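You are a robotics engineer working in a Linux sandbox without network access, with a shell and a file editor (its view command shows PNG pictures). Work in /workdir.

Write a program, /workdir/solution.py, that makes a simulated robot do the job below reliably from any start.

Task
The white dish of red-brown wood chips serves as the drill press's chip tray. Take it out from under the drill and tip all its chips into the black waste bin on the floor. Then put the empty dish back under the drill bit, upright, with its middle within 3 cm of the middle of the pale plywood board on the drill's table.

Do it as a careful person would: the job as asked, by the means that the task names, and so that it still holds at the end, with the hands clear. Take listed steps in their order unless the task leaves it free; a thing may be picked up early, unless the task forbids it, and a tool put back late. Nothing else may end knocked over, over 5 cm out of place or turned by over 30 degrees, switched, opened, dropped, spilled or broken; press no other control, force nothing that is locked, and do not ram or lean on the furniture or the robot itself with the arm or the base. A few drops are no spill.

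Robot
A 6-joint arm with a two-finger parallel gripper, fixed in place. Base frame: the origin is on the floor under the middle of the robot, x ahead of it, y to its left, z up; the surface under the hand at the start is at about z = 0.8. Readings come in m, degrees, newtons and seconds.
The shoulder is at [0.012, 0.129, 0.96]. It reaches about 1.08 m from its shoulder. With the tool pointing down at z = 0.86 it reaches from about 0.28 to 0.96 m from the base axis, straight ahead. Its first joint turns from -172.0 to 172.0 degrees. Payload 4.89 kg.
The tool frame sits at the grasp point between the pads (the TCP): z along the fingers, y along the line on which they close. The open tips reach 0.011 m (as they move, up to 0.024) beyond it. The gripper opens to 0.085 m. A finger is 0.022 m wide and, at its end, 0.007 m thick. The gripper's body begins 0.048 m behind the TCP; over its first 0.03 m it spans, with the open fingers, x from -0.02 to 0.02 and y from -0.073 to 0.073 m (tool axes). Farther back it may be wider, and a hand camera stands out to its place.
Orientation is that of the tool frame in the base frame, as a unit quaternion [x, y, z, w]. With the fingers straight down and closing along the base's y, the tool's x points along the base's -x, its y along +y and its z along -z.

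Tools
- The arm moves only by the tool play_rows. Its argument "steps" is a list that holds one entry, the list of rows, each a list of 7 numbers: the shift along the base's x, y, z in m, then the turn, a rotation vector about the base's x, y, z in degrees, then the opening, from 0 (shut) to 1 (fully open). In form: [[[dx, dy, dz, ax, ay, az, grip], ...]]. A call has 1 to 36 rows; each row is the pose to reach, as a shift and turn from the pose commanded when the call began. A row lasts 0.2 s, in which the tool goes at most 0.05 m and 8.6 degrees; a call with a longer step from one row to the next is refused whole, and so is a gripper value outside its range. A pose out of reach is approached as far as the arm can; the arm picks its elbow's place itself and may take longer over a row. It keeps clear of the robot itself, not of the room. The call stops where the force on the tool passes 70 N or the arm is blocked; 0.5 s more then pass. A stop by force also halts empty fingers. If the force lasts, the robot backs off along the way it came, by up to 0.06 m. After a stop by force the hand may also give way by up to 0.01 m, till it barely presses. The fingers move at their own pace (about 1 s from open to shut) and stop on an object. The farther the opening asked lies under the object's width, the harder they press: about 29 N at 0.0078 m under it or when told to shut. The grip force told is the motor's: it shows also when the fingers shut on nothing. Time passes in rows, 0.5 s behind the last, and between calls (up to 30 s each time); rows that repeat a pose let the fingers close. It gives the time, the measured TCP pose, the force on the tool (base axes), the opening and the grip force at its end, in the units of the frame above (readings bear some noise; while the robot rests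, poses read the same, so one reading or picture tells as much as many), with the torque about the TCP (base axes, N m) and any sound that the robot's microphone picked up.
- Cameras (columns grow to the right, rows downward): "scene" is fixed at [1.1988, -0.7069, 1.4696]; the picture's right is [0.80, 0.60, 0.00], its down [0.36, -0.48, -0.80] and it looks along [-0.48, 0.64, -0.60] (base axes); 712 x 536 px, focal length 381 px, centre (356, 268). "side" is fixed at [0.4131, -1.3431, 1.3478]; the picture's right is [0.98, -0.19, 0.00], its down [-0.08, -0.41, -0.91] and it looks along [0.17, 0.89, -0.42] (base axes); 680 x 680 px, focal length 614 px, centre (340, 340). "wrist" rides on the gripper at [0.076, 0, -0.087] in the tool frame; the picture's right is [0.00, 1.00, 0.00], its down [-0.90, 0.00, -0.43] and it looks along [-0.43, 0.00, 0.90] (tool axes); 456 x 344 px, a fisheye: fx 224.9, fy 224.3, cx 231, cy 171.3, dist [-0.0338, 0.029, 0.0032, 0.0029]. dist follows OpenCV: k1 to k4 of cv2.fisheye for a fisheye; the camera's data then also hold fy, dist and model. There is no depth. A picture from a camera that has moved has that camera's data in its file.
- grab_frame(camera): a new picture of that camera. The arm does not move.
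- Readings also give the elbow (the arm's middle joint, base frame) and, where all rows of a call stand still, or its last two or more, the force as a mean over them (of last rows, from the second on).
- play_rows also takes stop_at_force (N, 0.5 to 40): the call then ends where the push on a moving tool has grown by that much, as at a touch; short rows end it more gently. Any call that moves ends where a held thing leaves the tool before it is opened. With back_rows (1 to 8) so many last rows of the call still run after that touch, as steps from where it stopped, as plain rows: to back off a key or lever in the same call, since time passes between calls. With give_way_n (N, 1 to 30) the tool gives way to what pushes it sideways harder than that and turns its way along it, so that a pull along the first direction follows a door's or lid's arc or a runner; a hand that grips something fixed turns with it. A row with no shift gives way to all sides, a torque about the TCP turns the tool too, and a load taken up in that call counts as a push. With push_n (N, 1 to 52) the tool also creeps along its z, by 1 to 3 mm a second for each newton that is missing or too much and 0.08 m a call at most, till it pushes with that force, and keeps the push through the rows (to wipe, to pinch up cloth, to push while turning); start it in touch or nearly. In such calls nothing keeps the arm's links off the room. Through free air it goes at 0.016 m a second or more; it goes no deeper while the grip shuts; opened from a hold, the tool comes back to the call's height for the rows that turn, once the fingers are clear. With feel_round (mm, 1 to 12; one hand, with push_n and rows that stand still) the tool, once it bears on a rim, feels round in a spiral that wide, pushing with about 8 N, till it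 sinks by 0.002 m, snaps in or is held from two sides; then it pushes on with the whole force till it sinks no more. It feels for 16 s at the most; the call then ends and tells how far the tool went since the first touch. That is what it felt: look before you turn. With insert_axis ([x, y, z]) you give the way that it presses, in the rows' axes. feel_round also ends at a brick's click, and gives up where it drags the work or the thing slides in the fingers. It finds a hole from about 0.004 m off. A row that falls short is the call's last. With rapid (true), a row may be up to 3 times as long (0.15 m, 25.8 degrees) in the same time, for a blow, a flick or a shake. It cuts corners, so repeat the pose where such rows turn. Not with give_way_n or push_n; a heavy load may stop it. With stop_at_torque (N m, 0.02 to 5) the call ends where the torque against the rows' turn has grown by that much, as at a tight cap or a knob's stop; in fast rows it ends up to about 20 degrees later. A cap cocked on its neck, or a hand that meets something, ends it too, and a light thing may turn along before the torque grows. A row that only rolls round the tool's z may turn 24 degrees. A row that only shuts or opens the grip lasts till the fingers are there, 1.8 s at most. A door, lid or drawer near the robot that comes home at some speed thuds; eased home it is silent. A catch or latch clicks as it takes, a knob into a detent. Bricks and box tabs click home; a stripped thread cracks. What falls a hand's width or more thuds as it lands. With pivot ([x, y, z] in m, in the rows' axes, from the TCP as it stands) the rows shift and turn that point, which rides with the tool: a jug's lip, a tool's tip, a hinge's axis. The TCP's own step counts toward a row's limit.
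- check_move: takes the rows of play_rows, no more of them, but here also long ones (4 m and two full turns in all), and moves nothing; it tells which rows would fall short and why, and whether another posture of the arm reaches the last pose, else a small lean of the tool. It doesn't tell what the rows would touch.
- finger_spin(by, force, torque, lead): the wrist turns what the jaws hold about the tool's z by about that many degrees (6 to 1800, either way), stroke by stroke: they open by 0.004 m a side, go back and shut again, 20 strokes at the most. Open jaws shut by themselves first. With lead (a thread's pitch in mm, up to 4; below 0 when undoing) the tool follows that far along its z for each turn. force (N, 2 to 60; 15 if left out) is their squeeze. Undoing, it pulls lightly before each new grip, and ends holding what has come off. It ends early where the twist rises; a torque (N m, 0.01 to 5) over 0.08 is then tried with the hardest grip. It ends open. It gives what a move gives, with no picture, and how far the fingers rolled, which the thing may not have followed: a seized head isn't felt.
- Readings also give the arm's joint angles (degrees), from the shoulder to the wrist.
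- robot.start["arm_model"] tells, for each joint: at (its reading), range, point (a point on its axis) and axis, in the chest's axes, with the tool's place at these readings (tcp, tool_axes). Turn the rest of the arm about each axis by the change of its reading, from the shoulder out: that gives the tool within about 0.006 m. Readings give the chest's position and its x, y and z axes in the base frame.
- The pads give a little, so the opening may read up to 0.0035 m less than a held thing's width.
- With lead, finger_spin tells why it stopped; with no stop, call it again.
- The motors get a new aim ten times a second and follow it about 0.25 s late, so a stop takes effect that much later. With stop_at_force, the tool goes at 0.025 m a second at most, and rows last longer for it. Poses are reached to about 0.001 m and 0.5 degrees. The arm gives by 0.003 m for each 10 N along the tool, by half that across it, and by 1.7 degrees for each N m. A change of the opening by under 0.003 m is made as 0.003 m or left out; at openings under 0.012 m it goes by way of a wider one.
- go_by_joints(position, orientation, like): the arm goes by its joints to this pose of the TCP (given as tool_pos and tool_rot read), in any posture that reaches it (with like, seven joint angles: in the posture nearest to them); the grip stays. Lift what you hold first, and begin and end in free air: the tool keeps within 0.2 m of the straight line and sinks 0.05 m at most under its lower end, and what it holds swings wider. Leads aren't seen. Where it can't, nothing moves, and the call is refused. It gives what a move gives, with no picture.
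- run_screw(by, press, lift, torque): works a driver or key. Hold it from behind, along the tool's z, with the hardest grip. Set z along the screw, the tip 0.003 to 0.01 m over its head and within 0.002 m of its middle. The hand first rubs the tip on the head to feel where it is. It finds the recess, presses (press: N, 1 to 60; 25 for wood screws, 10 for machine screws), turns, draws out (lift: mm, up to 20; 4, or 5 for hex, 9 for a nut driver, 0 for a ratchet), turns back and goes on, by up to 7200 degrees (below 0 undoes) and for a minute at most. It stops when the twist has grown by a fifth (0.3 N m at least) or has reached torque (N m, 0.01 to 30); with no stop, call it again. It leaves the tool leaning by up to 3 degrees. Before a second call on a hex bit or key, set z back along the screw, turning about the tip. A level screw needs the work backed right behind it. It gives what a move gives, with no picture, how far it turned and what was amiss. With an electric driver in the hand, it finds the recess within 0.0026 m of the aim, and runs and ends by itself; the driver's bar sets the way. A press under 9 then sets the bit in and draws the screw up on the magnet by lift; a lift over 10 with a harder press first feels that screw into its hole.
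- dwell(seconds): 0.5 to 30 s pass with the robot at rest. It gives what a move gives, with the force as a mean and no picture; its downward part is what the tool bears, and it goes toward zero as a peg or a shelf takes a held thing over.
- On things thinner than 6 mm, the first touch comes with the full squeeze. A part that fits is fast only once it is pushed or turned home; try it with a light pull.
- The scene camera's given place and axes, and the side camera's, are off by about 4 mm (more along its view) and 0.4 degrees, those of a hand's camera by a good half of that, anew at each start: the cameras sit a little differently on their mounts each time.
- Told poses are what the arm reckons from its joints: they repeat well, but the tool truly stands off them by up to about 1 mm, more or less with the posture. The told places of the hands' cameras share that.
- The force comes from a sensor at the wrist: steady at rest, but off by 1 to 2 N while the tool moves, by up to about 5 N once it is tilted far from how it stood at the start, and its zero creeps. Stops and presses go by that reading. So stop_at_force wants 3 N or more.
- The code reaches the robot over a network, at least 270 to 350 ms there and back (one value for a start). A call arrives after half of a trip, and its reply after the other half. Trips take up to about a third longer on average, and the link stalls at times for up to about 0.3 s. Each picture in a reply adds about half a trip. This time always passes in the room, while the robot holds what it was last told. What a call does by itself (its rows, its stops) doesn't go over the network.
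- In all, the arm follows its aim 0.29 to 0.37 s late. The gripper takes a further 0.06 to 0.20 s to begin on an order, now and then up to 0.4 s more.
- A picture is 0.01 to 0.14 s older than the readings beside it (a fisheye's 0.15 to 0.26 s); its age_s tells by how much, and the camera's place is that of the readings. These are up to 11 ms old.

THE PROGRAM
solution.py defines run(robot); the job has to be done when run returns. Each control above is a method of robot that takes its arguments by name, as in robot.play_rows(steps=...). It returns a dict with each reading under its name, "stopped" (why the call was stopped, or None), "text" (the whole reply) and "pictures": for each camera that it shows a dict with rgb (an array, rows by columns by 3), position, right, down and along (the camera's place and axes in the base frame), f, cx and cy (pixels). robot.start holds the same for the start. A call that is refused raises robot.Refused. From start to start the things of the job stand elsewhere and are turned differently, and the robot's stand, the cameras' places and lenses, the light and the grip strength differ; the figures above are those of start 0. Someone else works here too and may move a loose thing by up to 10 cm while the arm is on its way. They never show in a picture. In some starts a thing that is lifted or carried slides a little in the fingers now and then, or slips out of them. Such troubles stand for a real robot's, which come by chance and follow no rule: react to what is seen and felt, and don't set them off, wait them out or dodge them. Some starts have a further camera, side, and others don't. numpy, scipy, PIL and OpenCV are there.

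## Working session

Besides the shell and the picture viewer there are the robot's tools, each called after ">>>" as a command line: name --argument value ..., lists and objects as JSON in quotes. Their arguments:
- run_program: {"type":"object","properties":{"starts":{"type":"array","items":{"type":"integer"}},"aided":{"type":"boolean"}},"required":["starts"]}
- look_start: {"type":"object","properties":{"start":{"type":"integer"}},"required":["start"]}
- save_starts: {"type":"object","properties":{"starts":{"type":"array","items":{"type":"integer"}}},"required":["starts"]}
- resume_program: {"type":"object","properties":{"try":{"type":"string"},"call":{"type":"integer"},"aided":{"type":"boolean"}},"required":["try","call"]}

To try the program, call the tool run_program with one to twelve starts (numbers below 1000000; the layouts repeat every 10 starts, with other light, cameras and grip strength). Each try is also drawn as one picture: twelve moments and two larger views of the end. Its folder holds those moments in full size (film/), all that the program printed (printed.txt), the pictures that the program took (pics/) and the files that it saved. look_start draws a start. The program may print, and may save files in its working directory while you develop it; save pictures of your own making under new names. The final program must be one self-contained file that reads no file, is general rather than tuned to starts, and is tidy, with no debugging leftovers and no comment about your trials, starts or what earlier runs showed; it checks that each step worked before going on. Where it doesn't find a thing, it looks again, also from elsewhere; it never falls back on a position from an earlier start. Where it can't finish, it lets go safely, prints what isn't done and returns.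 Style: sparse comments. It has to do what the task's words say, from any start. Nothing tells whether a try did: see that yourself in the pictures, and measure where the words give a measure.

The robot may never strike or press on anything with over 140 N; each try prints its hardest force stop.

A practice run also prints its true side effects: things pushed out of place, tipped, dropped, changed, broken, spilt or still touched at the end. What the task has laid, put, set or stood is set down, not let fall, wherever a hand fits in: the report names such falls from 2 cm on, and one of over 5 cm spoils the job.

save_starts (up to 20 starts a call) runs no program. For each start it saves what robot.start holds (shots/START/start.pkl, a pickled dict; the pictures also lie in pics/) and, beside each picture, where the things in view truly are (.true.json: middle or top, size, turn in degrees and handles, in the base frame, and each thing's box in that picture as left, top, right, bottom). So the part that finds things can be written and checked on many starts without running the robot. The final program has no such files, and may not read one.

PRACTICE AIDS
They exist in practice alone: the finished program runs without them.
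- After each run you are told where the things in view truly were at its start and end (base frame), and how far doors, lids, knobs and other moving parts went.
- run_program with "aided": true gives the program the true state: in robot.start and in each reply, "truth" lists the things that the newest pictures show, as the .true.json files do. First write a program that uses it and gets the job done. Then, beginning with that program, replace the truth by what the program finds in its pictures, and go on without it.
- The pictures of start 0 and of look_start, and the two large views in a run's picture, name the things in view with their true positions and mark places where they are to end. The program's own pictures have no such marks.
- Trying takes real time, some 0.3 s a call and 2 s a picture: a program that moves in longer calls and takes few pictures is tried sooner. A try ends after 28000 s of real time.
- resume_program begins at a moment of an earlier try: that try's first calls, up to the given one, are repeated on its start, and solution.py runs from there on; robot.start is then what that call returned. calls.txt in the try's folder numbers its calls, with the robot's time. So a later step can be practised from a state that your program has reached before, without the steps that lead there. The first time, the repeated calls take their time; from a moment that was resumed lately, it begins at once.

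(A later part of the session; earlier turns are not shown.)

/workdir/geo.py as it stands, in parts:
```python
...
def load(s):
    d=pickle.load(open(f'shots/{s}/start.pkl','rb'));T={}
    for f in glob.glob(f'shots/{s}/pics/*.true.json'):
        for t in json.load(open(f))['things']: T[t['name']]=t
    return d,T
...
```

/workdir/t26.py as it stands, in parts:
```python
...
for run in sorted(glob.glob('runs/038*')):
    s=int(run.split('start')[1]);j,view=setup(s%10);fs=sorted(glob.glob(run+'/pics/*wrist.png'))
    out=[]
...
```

View /workdir/pics/st0.png

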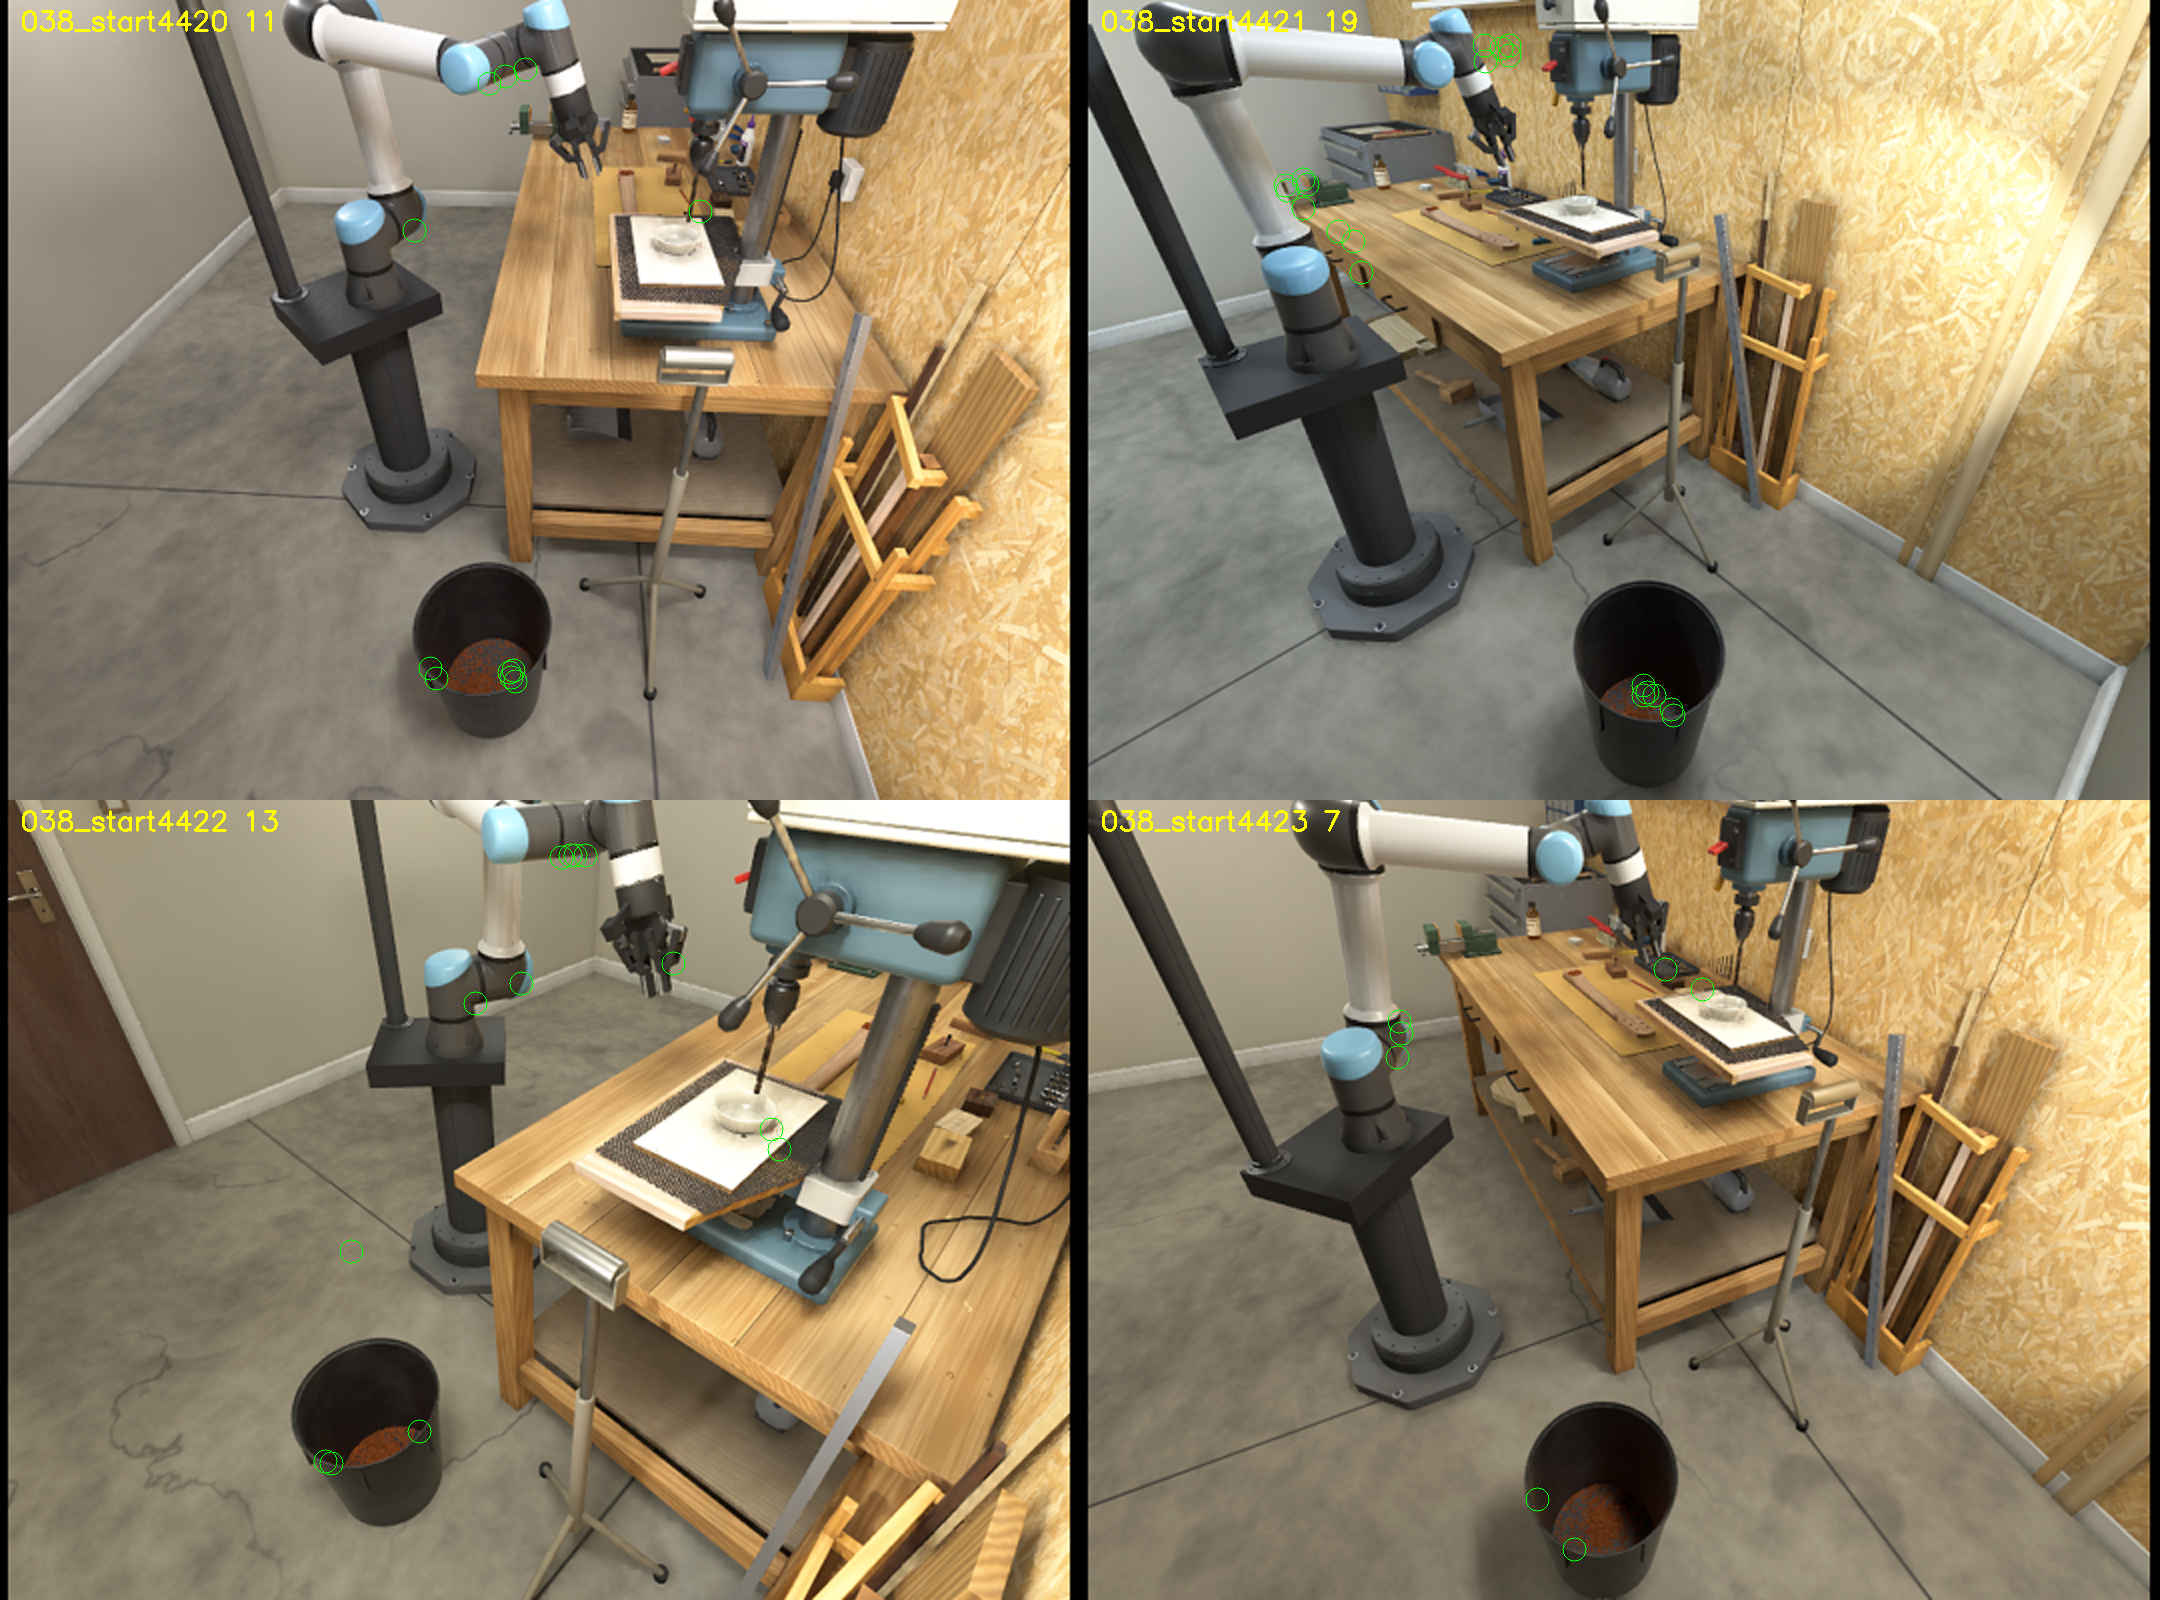

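View /workdir/pics/st1.png

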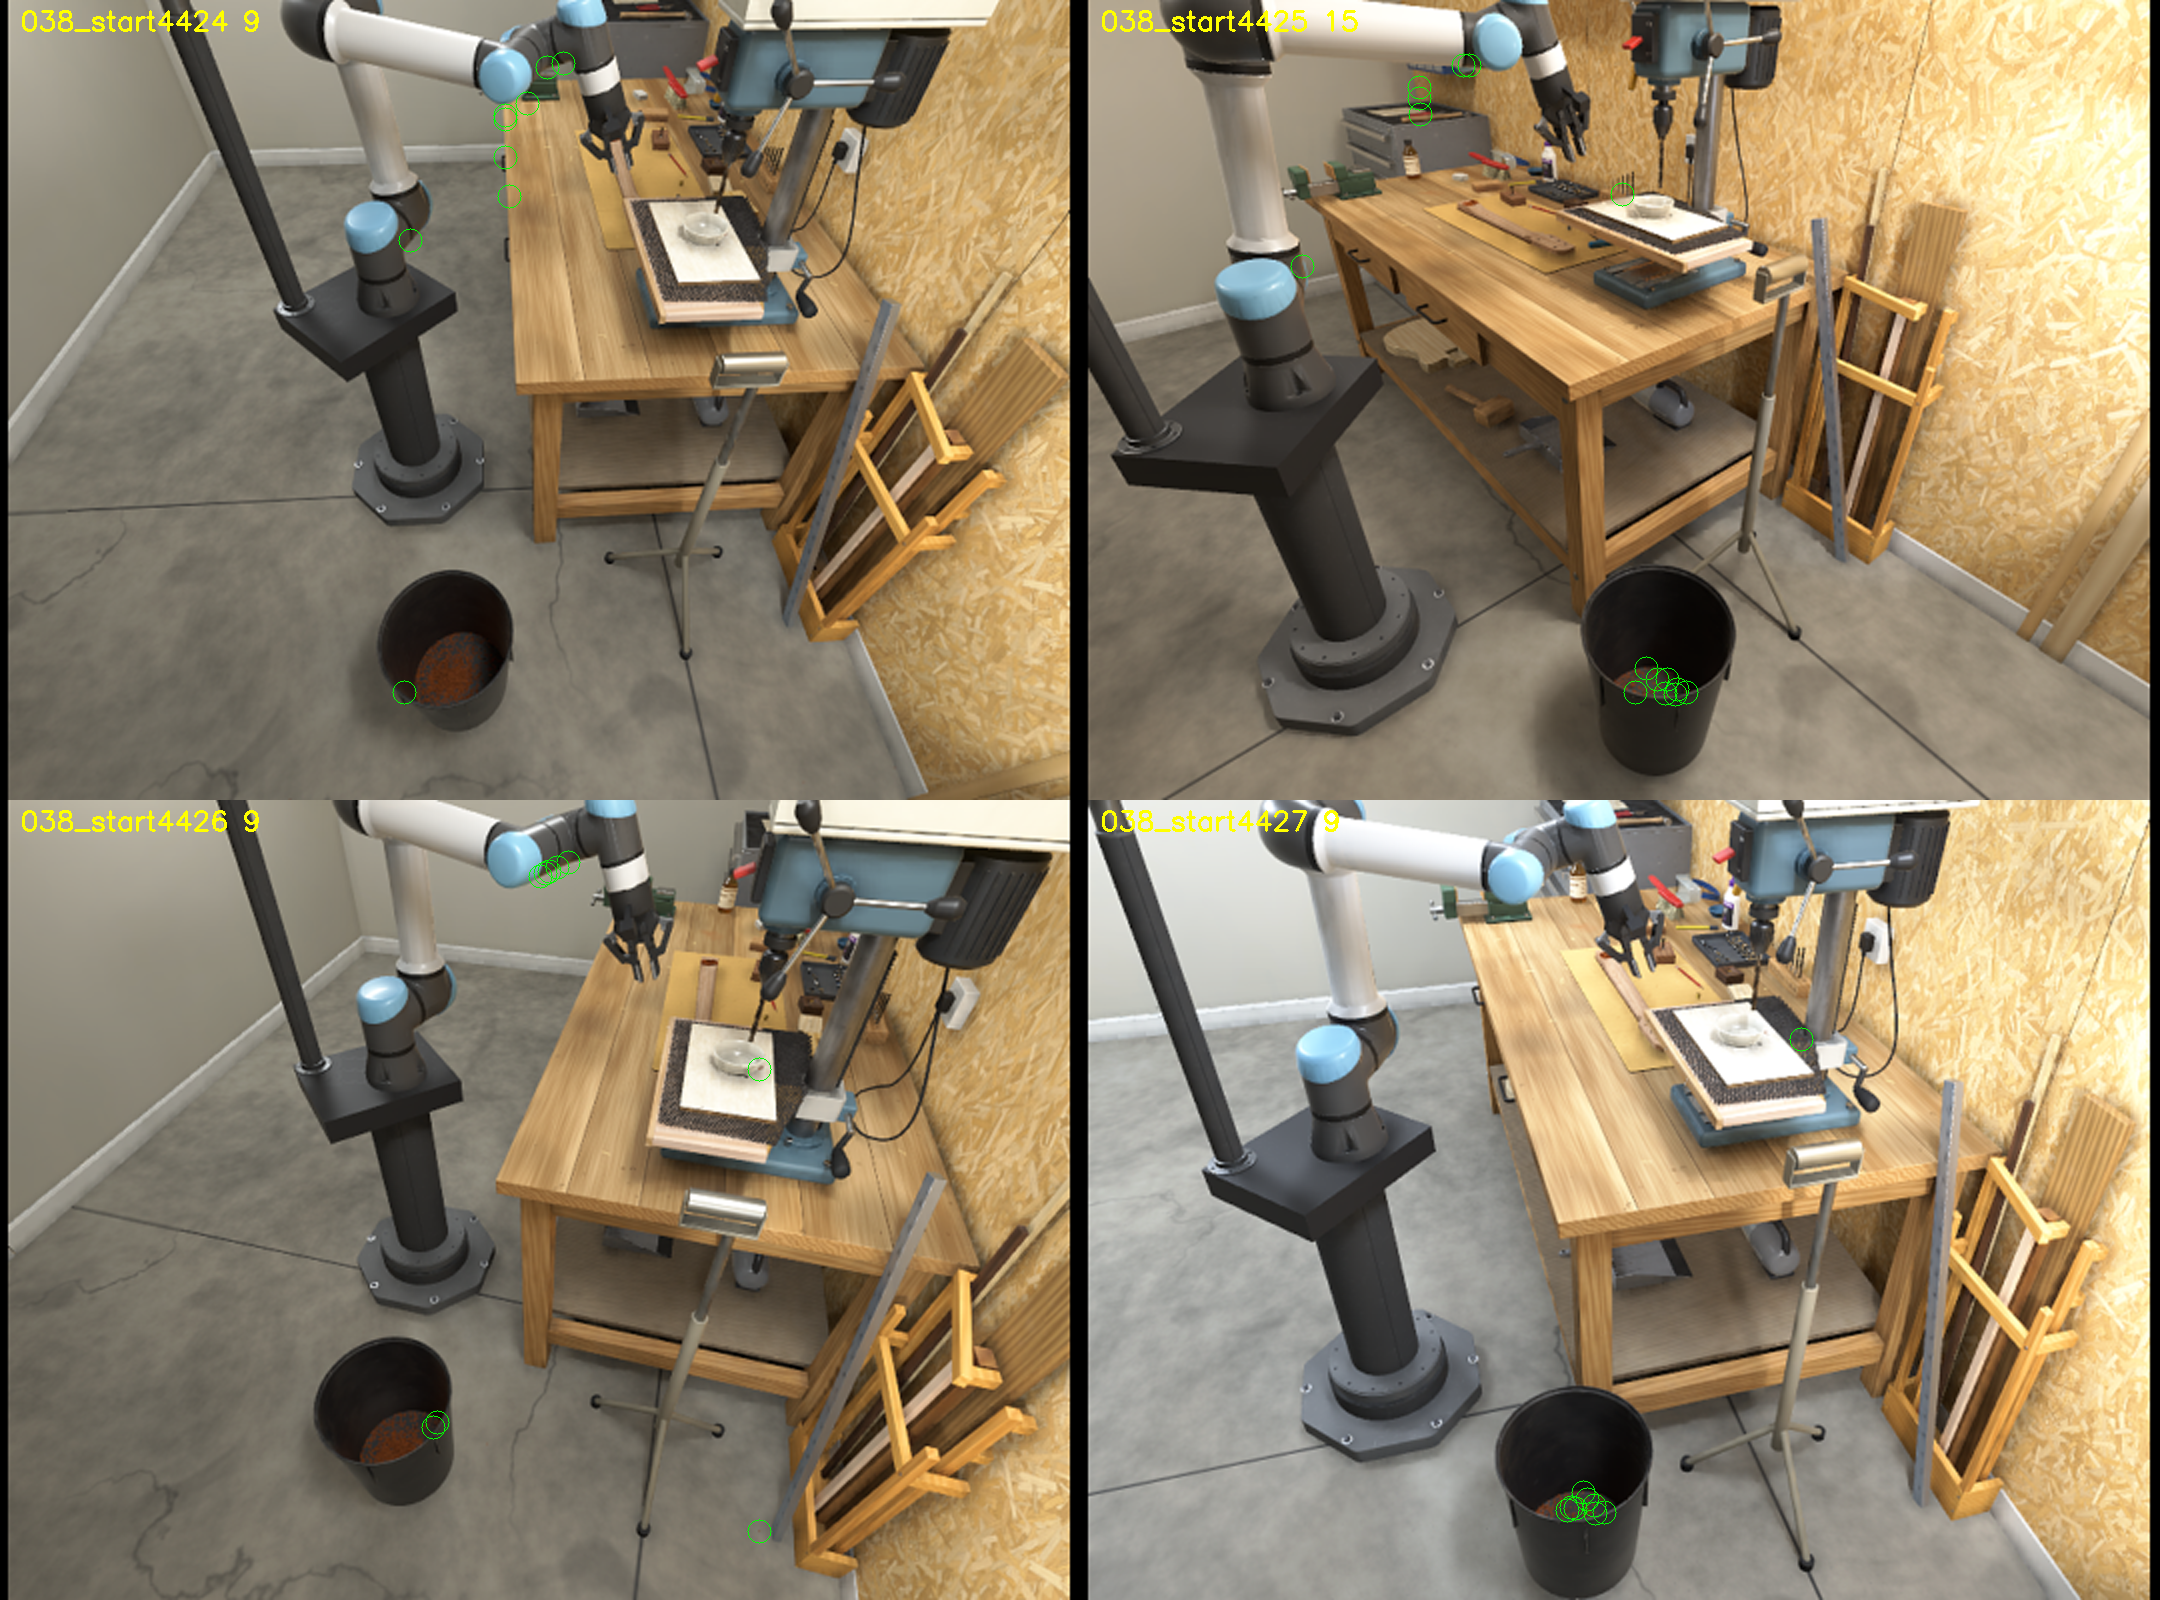

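View /workdir/pics/st2.png

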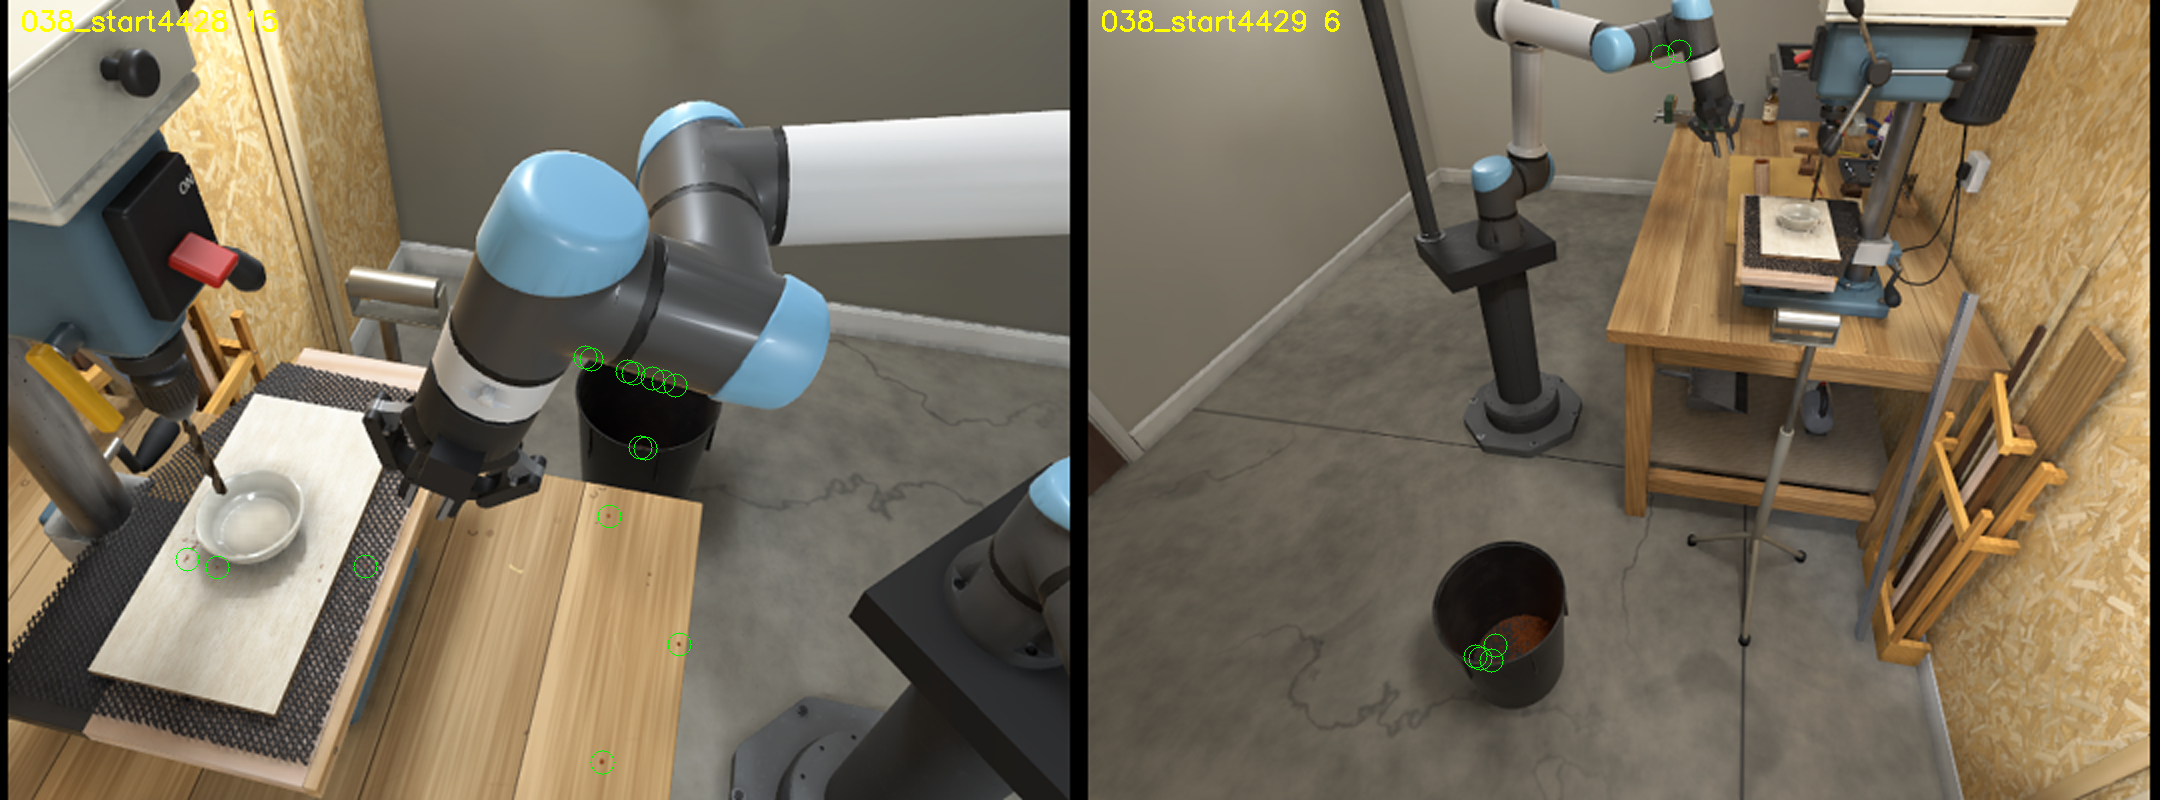

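```bash
cd /workdir && cat > dev/grips.py <<'E'
import sys,glob,cv2,numpy as np
rows=[]
for d in sys.argv[2:]:
    fs=sorted(glob.glob(d+'/pics/*wrist.png'))[3:8]
    t=[]
    for f in fs:
        a=cv2.imread(f); a=cv2.resize(a,(440,int(440*a.shape[0]/a.shape[1])),interpolation=cv2.INTER_AREA)
        a=cv2.resize(a,(440,332))
        cv2.putText(a,d[-4:]+' '+f.split('/')[-1][:3],(5,20),0,0.6,(0,255,255),2); t.append(a)
    rows.append(np.hstack(t))
cv2.imwrite(sys.argv[1],np.vstack(rows))
E
python3 dev/grips.py pics/g1.png runs/038_start442{2,6,7,8}
python3 - <<'E'
import cv2,numpy as np
t=[cv2.resize(cv2.imread('/workdir/runs/038_start4428/pics/%03d_wrist.png'%n),None,fx=1.5,fy=1.5,interpolation=cv2.INTER_CUBIC) for n in (13,19,23,43,50,59)]
cv2.imwrite('/workdir/pics/g2.png',np.vstack([np.hstack(t[:3]),np.hstack(t[3:])]))
E
grep -h -A9 "^close_on" runs/036_start31{2,6,8}/log.txt | cut -c1-190 | head -90
```

```text
grep: runs/036_start312/log.txt: No such file or directory
grep: runs/036_start316/log.txt: No such file or directory
grep: runs/036_start318/log.txt: No such file or directory
```

View /workdir/pics/g1.png

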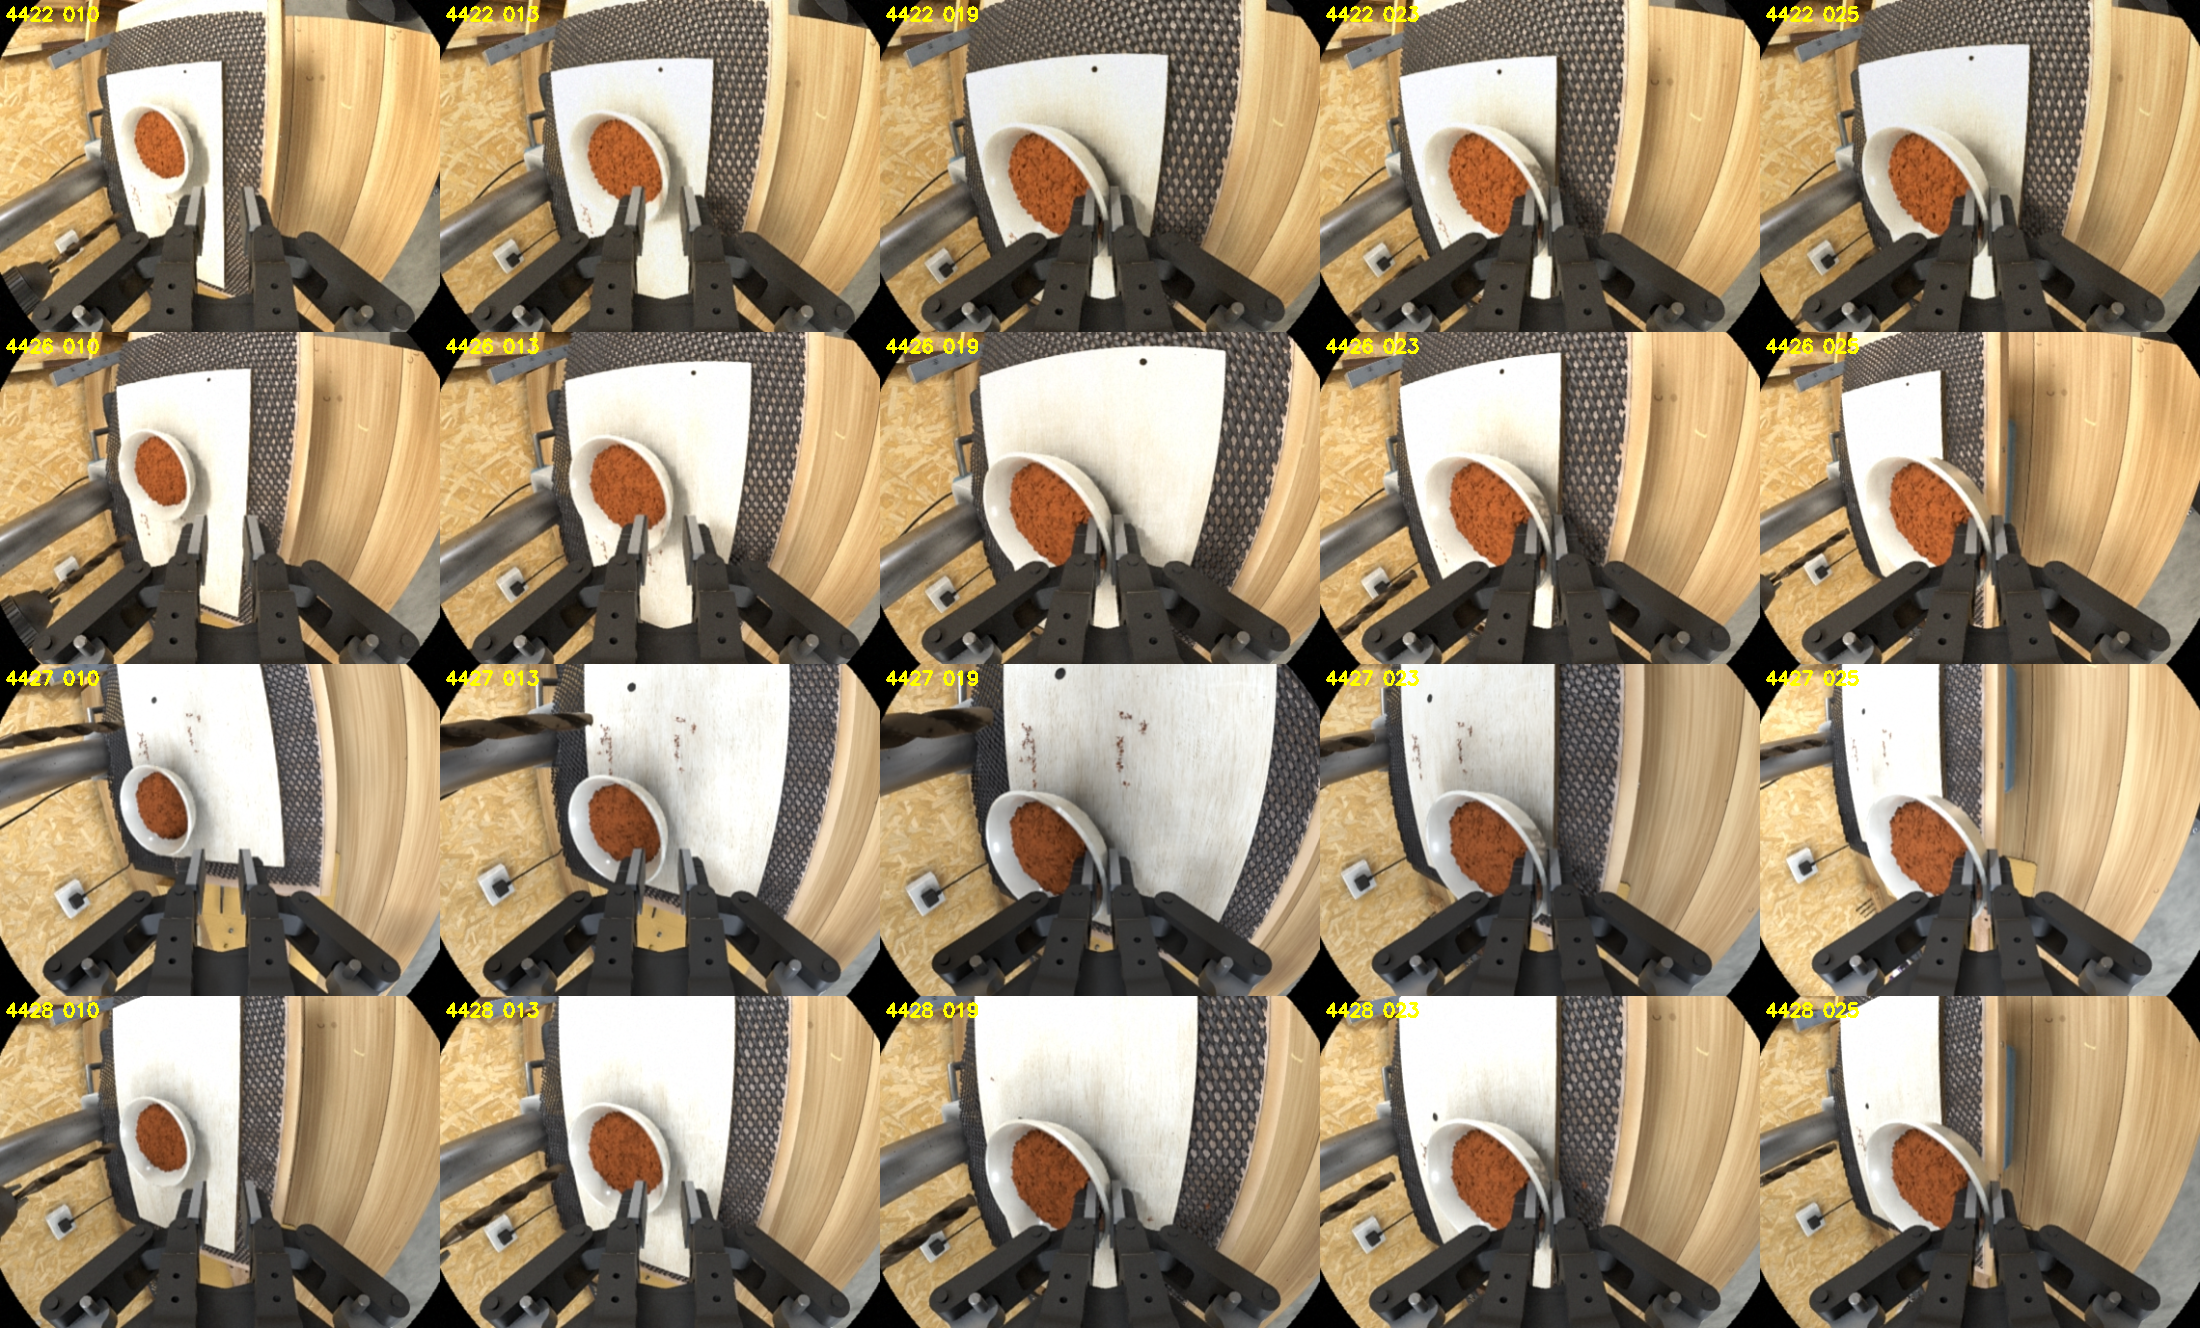

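View /workdir/pics/g2.png

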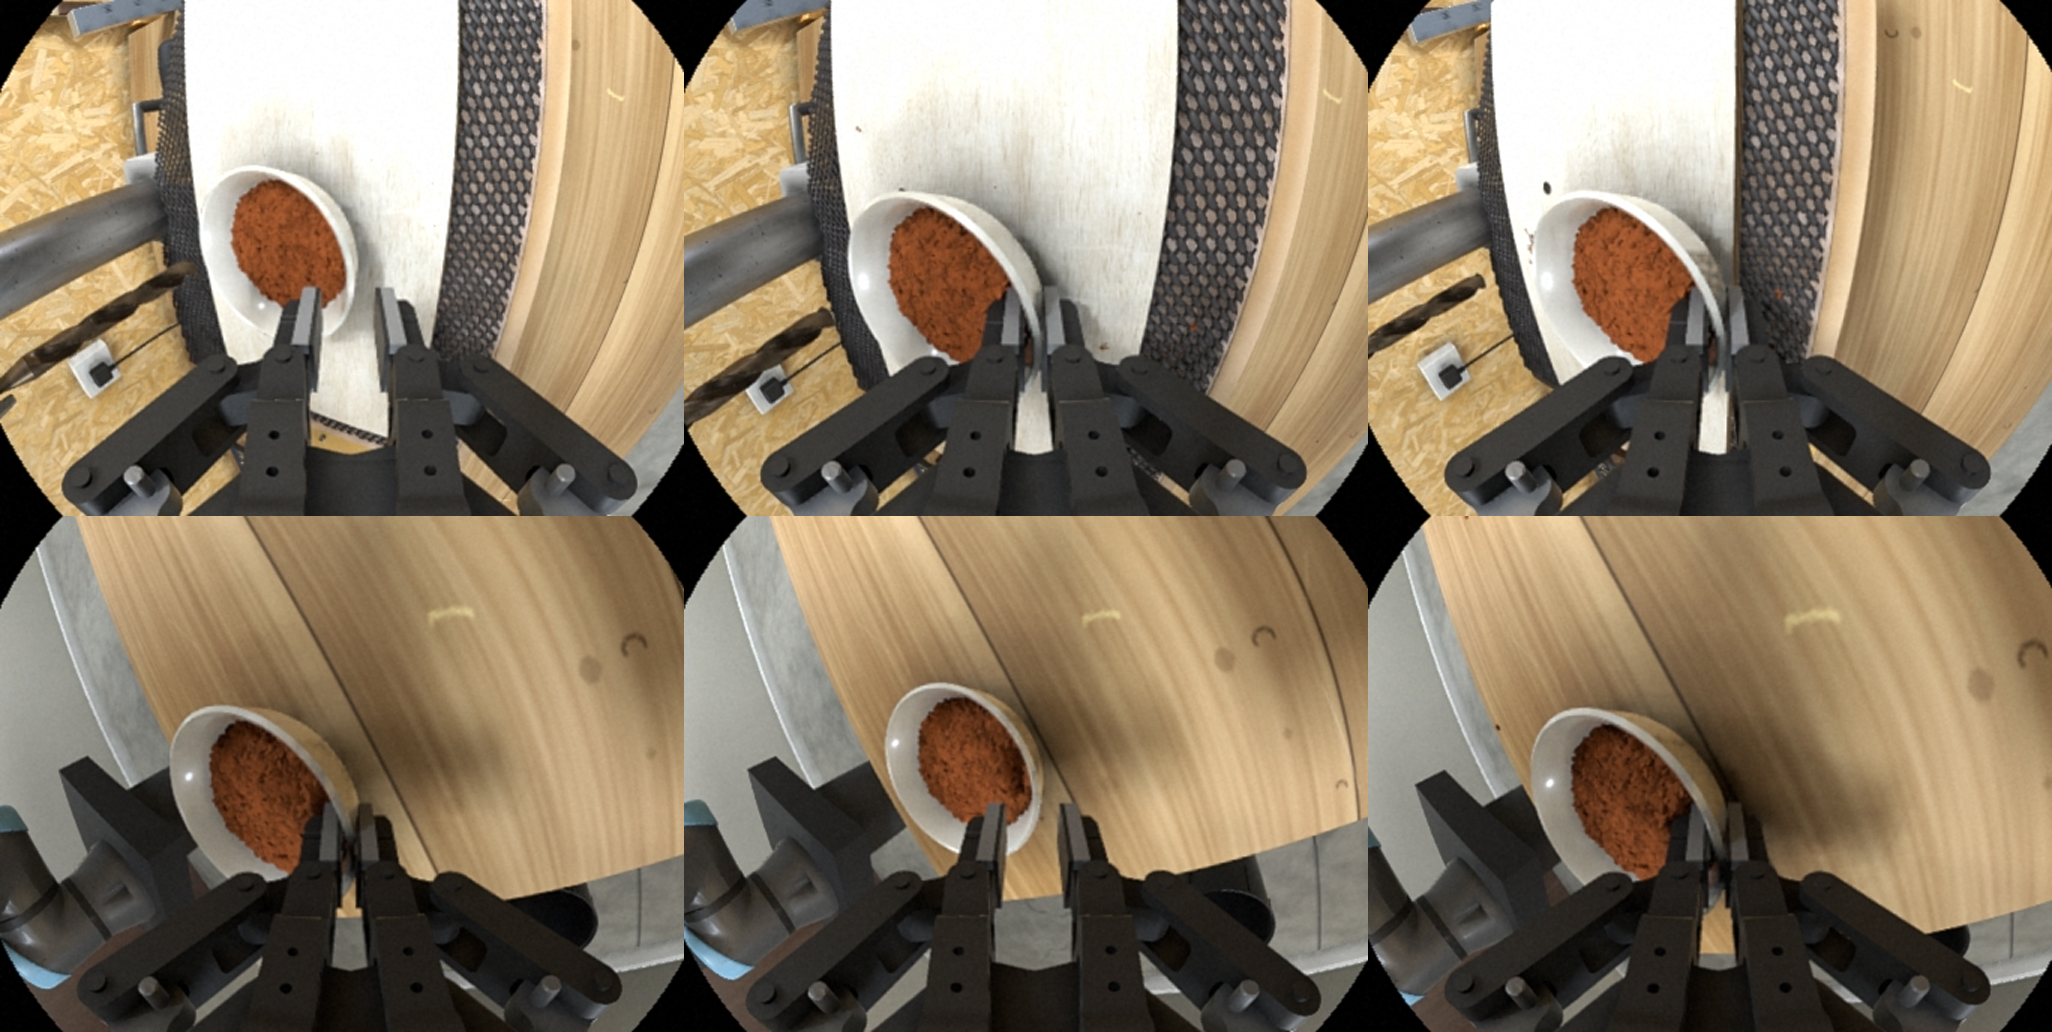

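```bash
cd /workdir && ls; ls shots | head -30 | tr '\n' ' '; python3 -c "
import json,glob
f=sorted(glob.glob('shots/8/**/*.true.json',recursive=True)); print(f)
for t in json.load(open(f[0])) if isinstance(json.load(open(f[0])),list) else json.load(open(f[0])).values():
    s=json.dumps(t)
    if any(w in s for w in ('dish','chip','bin')): print(s[:900])
"; ls runs/035_start208 runs/033_start201; grep -A9 "^close_on" runs/035_start208/log.txt | cut -c1-190 | head -50
```

```text
build.sh
crops.py
dev
ed.py
ends.py
exp
geo.py
lib.py
mont.py
pics
runs
seqpics.py
sheet.py
shots
slides.py
solution.py
solution_v1.py
solution_v2.py
solution_v3.py
solution_v4.py
src
src_v2
start0
strays.sh
summ.py
t1.py
t10.py
t11.py
t12.py
t13.py
t14.py
t15.py
t16.py
t17.py
t18.py
t19.py
t2.py
t20.py
t21.py
t22.py
t23.py
t24.py
t25.py
t26.py
t3.py
t4.py
t5.py
t6.py
t7.py
t8.py
t9.py
t_board.py
t_plan.py
t_plan2.py
t_plan3.py
tv.py
0 1 10 11 12 13 14 15 16 17 18 19 2 3 312 317 319 4 5 6 7 8 9 ['shots/8/pics/000_scene.true.json', 'shots/8/pics/000_side.true.json', 'shots/8/pics/000_wrist.true.json']
[{"name": "oil dish", "centre": [0.473, 0.692, 0.999], "size": [0.1, 0.098, 0.034], "yaw": -81.0, "tilt": 0, "foot_top_z": [0.982, 1.016], "box": [407, 122, 433, 139]}, {"name": "waste bin", "centre": [0.834, -0.124, 0.175], "size": [0.312, 0.312, 0.351], "yaw": -118.0, "tilt": 0, "foot_top_z": [0.0, 0.351], "box": [307, 380, 398, 493]}, {"name": "plywood backer board", "top": [0.478, 0.69, 0.982], "size": [0.3, 0.16], "yaw": -45.0}, {"name": "drill press switch", "centre": [0.431, 0.653, 1.332], "handles": [[0.425, 0.647, 1.328]], "moves": "turns", "axis": [-0.71, 0.71, 0.0], "pivot": [0.442, 0.664, 1.339], "now": -25.0, "shut_open": [-25.0, 25.0], "box": [409, 24, 420, 33]}, {"name": "drill chuck",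 "centre": [0.495, 0.707, 1.181], "moves": "turns", "axis": [0.0, 0.0, -1.0], "pivot": [0.495, 0.707, 1.188], "now": 0.0, "shut_open": [0.0, 360.0], "box": [426, 68, 441, 121]}, {"name": "dri
runs/033_start201:
calls.txt
film
film.png
pics
printed.txt
solution.py

runs/035_start208:
calls.txt
film
film.png
log.txt
pics
printed.txt
rec.pkl
solution.py
close_on [11] t=19 [0.427 0.647 1.052]
      call 12 open 0.021 -> w 0.0213 F [0.2, 0.6, -0.1] T [-0.03, 0.02, 0.02] g 0 at [0.4348 0.6548 1.0293] 
      call 13 open 0.009 -> w 0.0083 F [1.0, 0.8, -0.2] T [-0.06, 0.11, 0.06] g 0 at [0.4347 0.6548 1.0293] 
      call 14 open 0.009 -> w 0.0083 F [1.5, 1.2, 0.2] T [-0.06, 0.11, 0.06] g 0 at [0.4387 0.6581 1.01  ] 
      call 15 open 0.000 -> w 0.0060 F [1.6, 0.6, 0.5] T [0.02, 0.13, 0.08] g 31 at [0.4386 0.6581 1.0102] 
   [16] fit_slip 0.40 slide 0.1 [0. 0.] est rel [  0.  -36.3  28.8] w 0.006 true rel [  0.6 -36.4  29.4] tilt 0 foot 0.982 at [0.44 0.66 1.01]
lift_out [16] t=29 [0.439 0.658 1.01 ]
   [19] fit_slip 0.33 slide -1.3 [0. 0.] est rel [  0.  -36.3  27.4] w 0.006 true rel [  0.5 -36.3  29.3] tilt 0 foot 0.992 at [0.41 0.63 1.02]
   [21] fit_slip 0.35 slide -1.5 [0. 0.] est rel [  0.  -36.3  27.2] w 0.006 true rel [  1.7 -36.   28.8] tilt 1 foot 1.031 at [0.36 0.58 1.06]
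empty [21] t=37 [0.356 0.576 1.06 ]
--
close_on [51] t=124 [0.333 0.3   0.87 ]
      call 52 open 0.021 -> w 0.0207 F [0.6, 0.3, -0.4] T [0.0, 0.05, 0.09] g 0 at [0.3396 0.3103 0.8474] 
      call 53 open 0.009 -> w 0.0100 F [0.3, 0.4, -0.7] T [-0.01, 0.01, 0.06] g 0 at [0.3397 0.3103 0.8474] 
   [54] stopped in row 7: the force on the tool changed by as much as was asked; the commanded pos [0.7, 0.1, -0.1] 0.01 []
      call 54 open 0.009 -> w 0.0100 F [0.7, 0.1, -0.1] T [0.05, 0.09, 0.08] g 0 at [0.3378 0.3098 0.8421] STOP
      call 55 open 0.009 -> w 0.0100 F [0.5, 0.6, 0.2] T [-0.04, 0.09, 0.06] g 0 at [0.3381 0.3091 0.8433] 
      call 56 open 0.009 -> w 0.0100 F [0.8, 0.4, -0.1] T [-0.01, 0.08, 0.08] g 0 at [0.3418 0.3187 0.8263] 
      call 57 open 0.000 -> w 0.0060 F [0.4, -0.1, 0.4] T [0.05, 0.03, 0.06] g 31 at [0.3421 0.3186 0.8267] 
   [58] fit_slip 0.44 slide -1.7 [-0.2  0. ] est rel [  0.  -36.3  27.1] w 0.006 true rel [ -0.1 -36.   27.4] tilt 0 foot 0.8 at [0.34 0.32 0.83]
lift_out [58] t=138 [0.342 0.319 0.827]
--
close_on [111] t=260 [0.419 0.682 1.052]
      call 112 open 0.021 -> w 0.0207 F [1.1, 0.3, -0.8] T [0.0, 0.09, 0.03] g 0 at [0.4298 0.6835 1.0297] 
      call 113 open 0.009 -> w 0.0100 F [1.1, -0.5, -0.4] T [0.09, 0.12, 0.08] g 0 at [0.4298 0.6836 1.029 ] 
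      call 114 open 0.009 -> w 0.0100 F [1.8, -0.2, 0.6] T [0.03, 0.17, 0.04] g 1 at [0.4353 0.6846 1.0108] 
      call 115 open 0.000 -> w 0.0056 F [1.9, -0.2, 1.5] T [0.04, 0.18, 0.04] g 30 at [0.4354 0.6846 1.0111] 
   [116] fit_slip 0.34 slide 1.5 [0. 0.] est rel [  0.  -36.3  30.2] w 0.0056 true rel [  0.4 -35.8  30.1] tilt 0 foot 0.982 at [0.44 0.68 1.01]
lift_out [116] t=270 [0.435 0.685 1.011]
   [119] fit_slip 0.33 slide 0.9 [0. 0.] est rel [  0.  -36.3  29.6] w 0.0056 true rel [ -0. -36.  30.] tilt 0 foot 0.992 at [0.4  0.65 1.02]
   [121] fit_slip 0.33 slide 1.1 [-0.2  0.3] est rel [  0.1 -36.3  29.9] w 0.0056 true rel [  0.  -35.2  30.8] tilt 0 foot 1.031 at [0.35 0.6  1.06]
empty [121] t=279 [0.348 0.597 1.061]
--
close_on [138] t=314 [0.424 0.377 0.871]
      call 139 open 0.021 -> w 0.0207 F [0.4, 0.4, 1.8] T [0.03, -0.04, 0.03] g 0 at [0.4122 0.3757 0.8464] 
      call 140 open 0.009 -> w 0.0100 F [0.1, 0.1, 1.0] T [0.05, -0.04, 0.02] g 0 at [0.4123 0.3757 0.8464] 
      call 141 open 0.009 -> w 0.0100 F [0.5, -0.1, 2.6] T [0.02, -0.02, 0.03] g 0 at [0.4061 0.3729 0.8263] 
      call 142 open 0.000 -> w 0.0060 F [-0.6, 0.5, 4.6] T [0.01, 0.01, -0.02] g 31 at [0.4056 0.3729 0.8268] 
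   [143] fit_slip 0.43 slide -2.0 [-0.6  0.2] est rel [  0.1 -36.1  27.1] w 0.006 true rel [ -0.8 -36.3  28. ] tilt 0 foot 0.8 at [0.41 0.37 0.83]
lift_out [143] t=324 [0.406 0.373 0.827]
   [146] fit_slip 0.41 slide -0.9 [-0.2  1.6] est rel [  0.5 -36.3  27.9] w 0.006 true rel [ -0.9 -35.7  28.4] tilt 0 foot 0.85 at [0.41 0.37 0.88]
empty [146] t=328 [0.406 0.373 0.878]
go_to_bin [146] t=328 [0.406 0.373 0.878]
```

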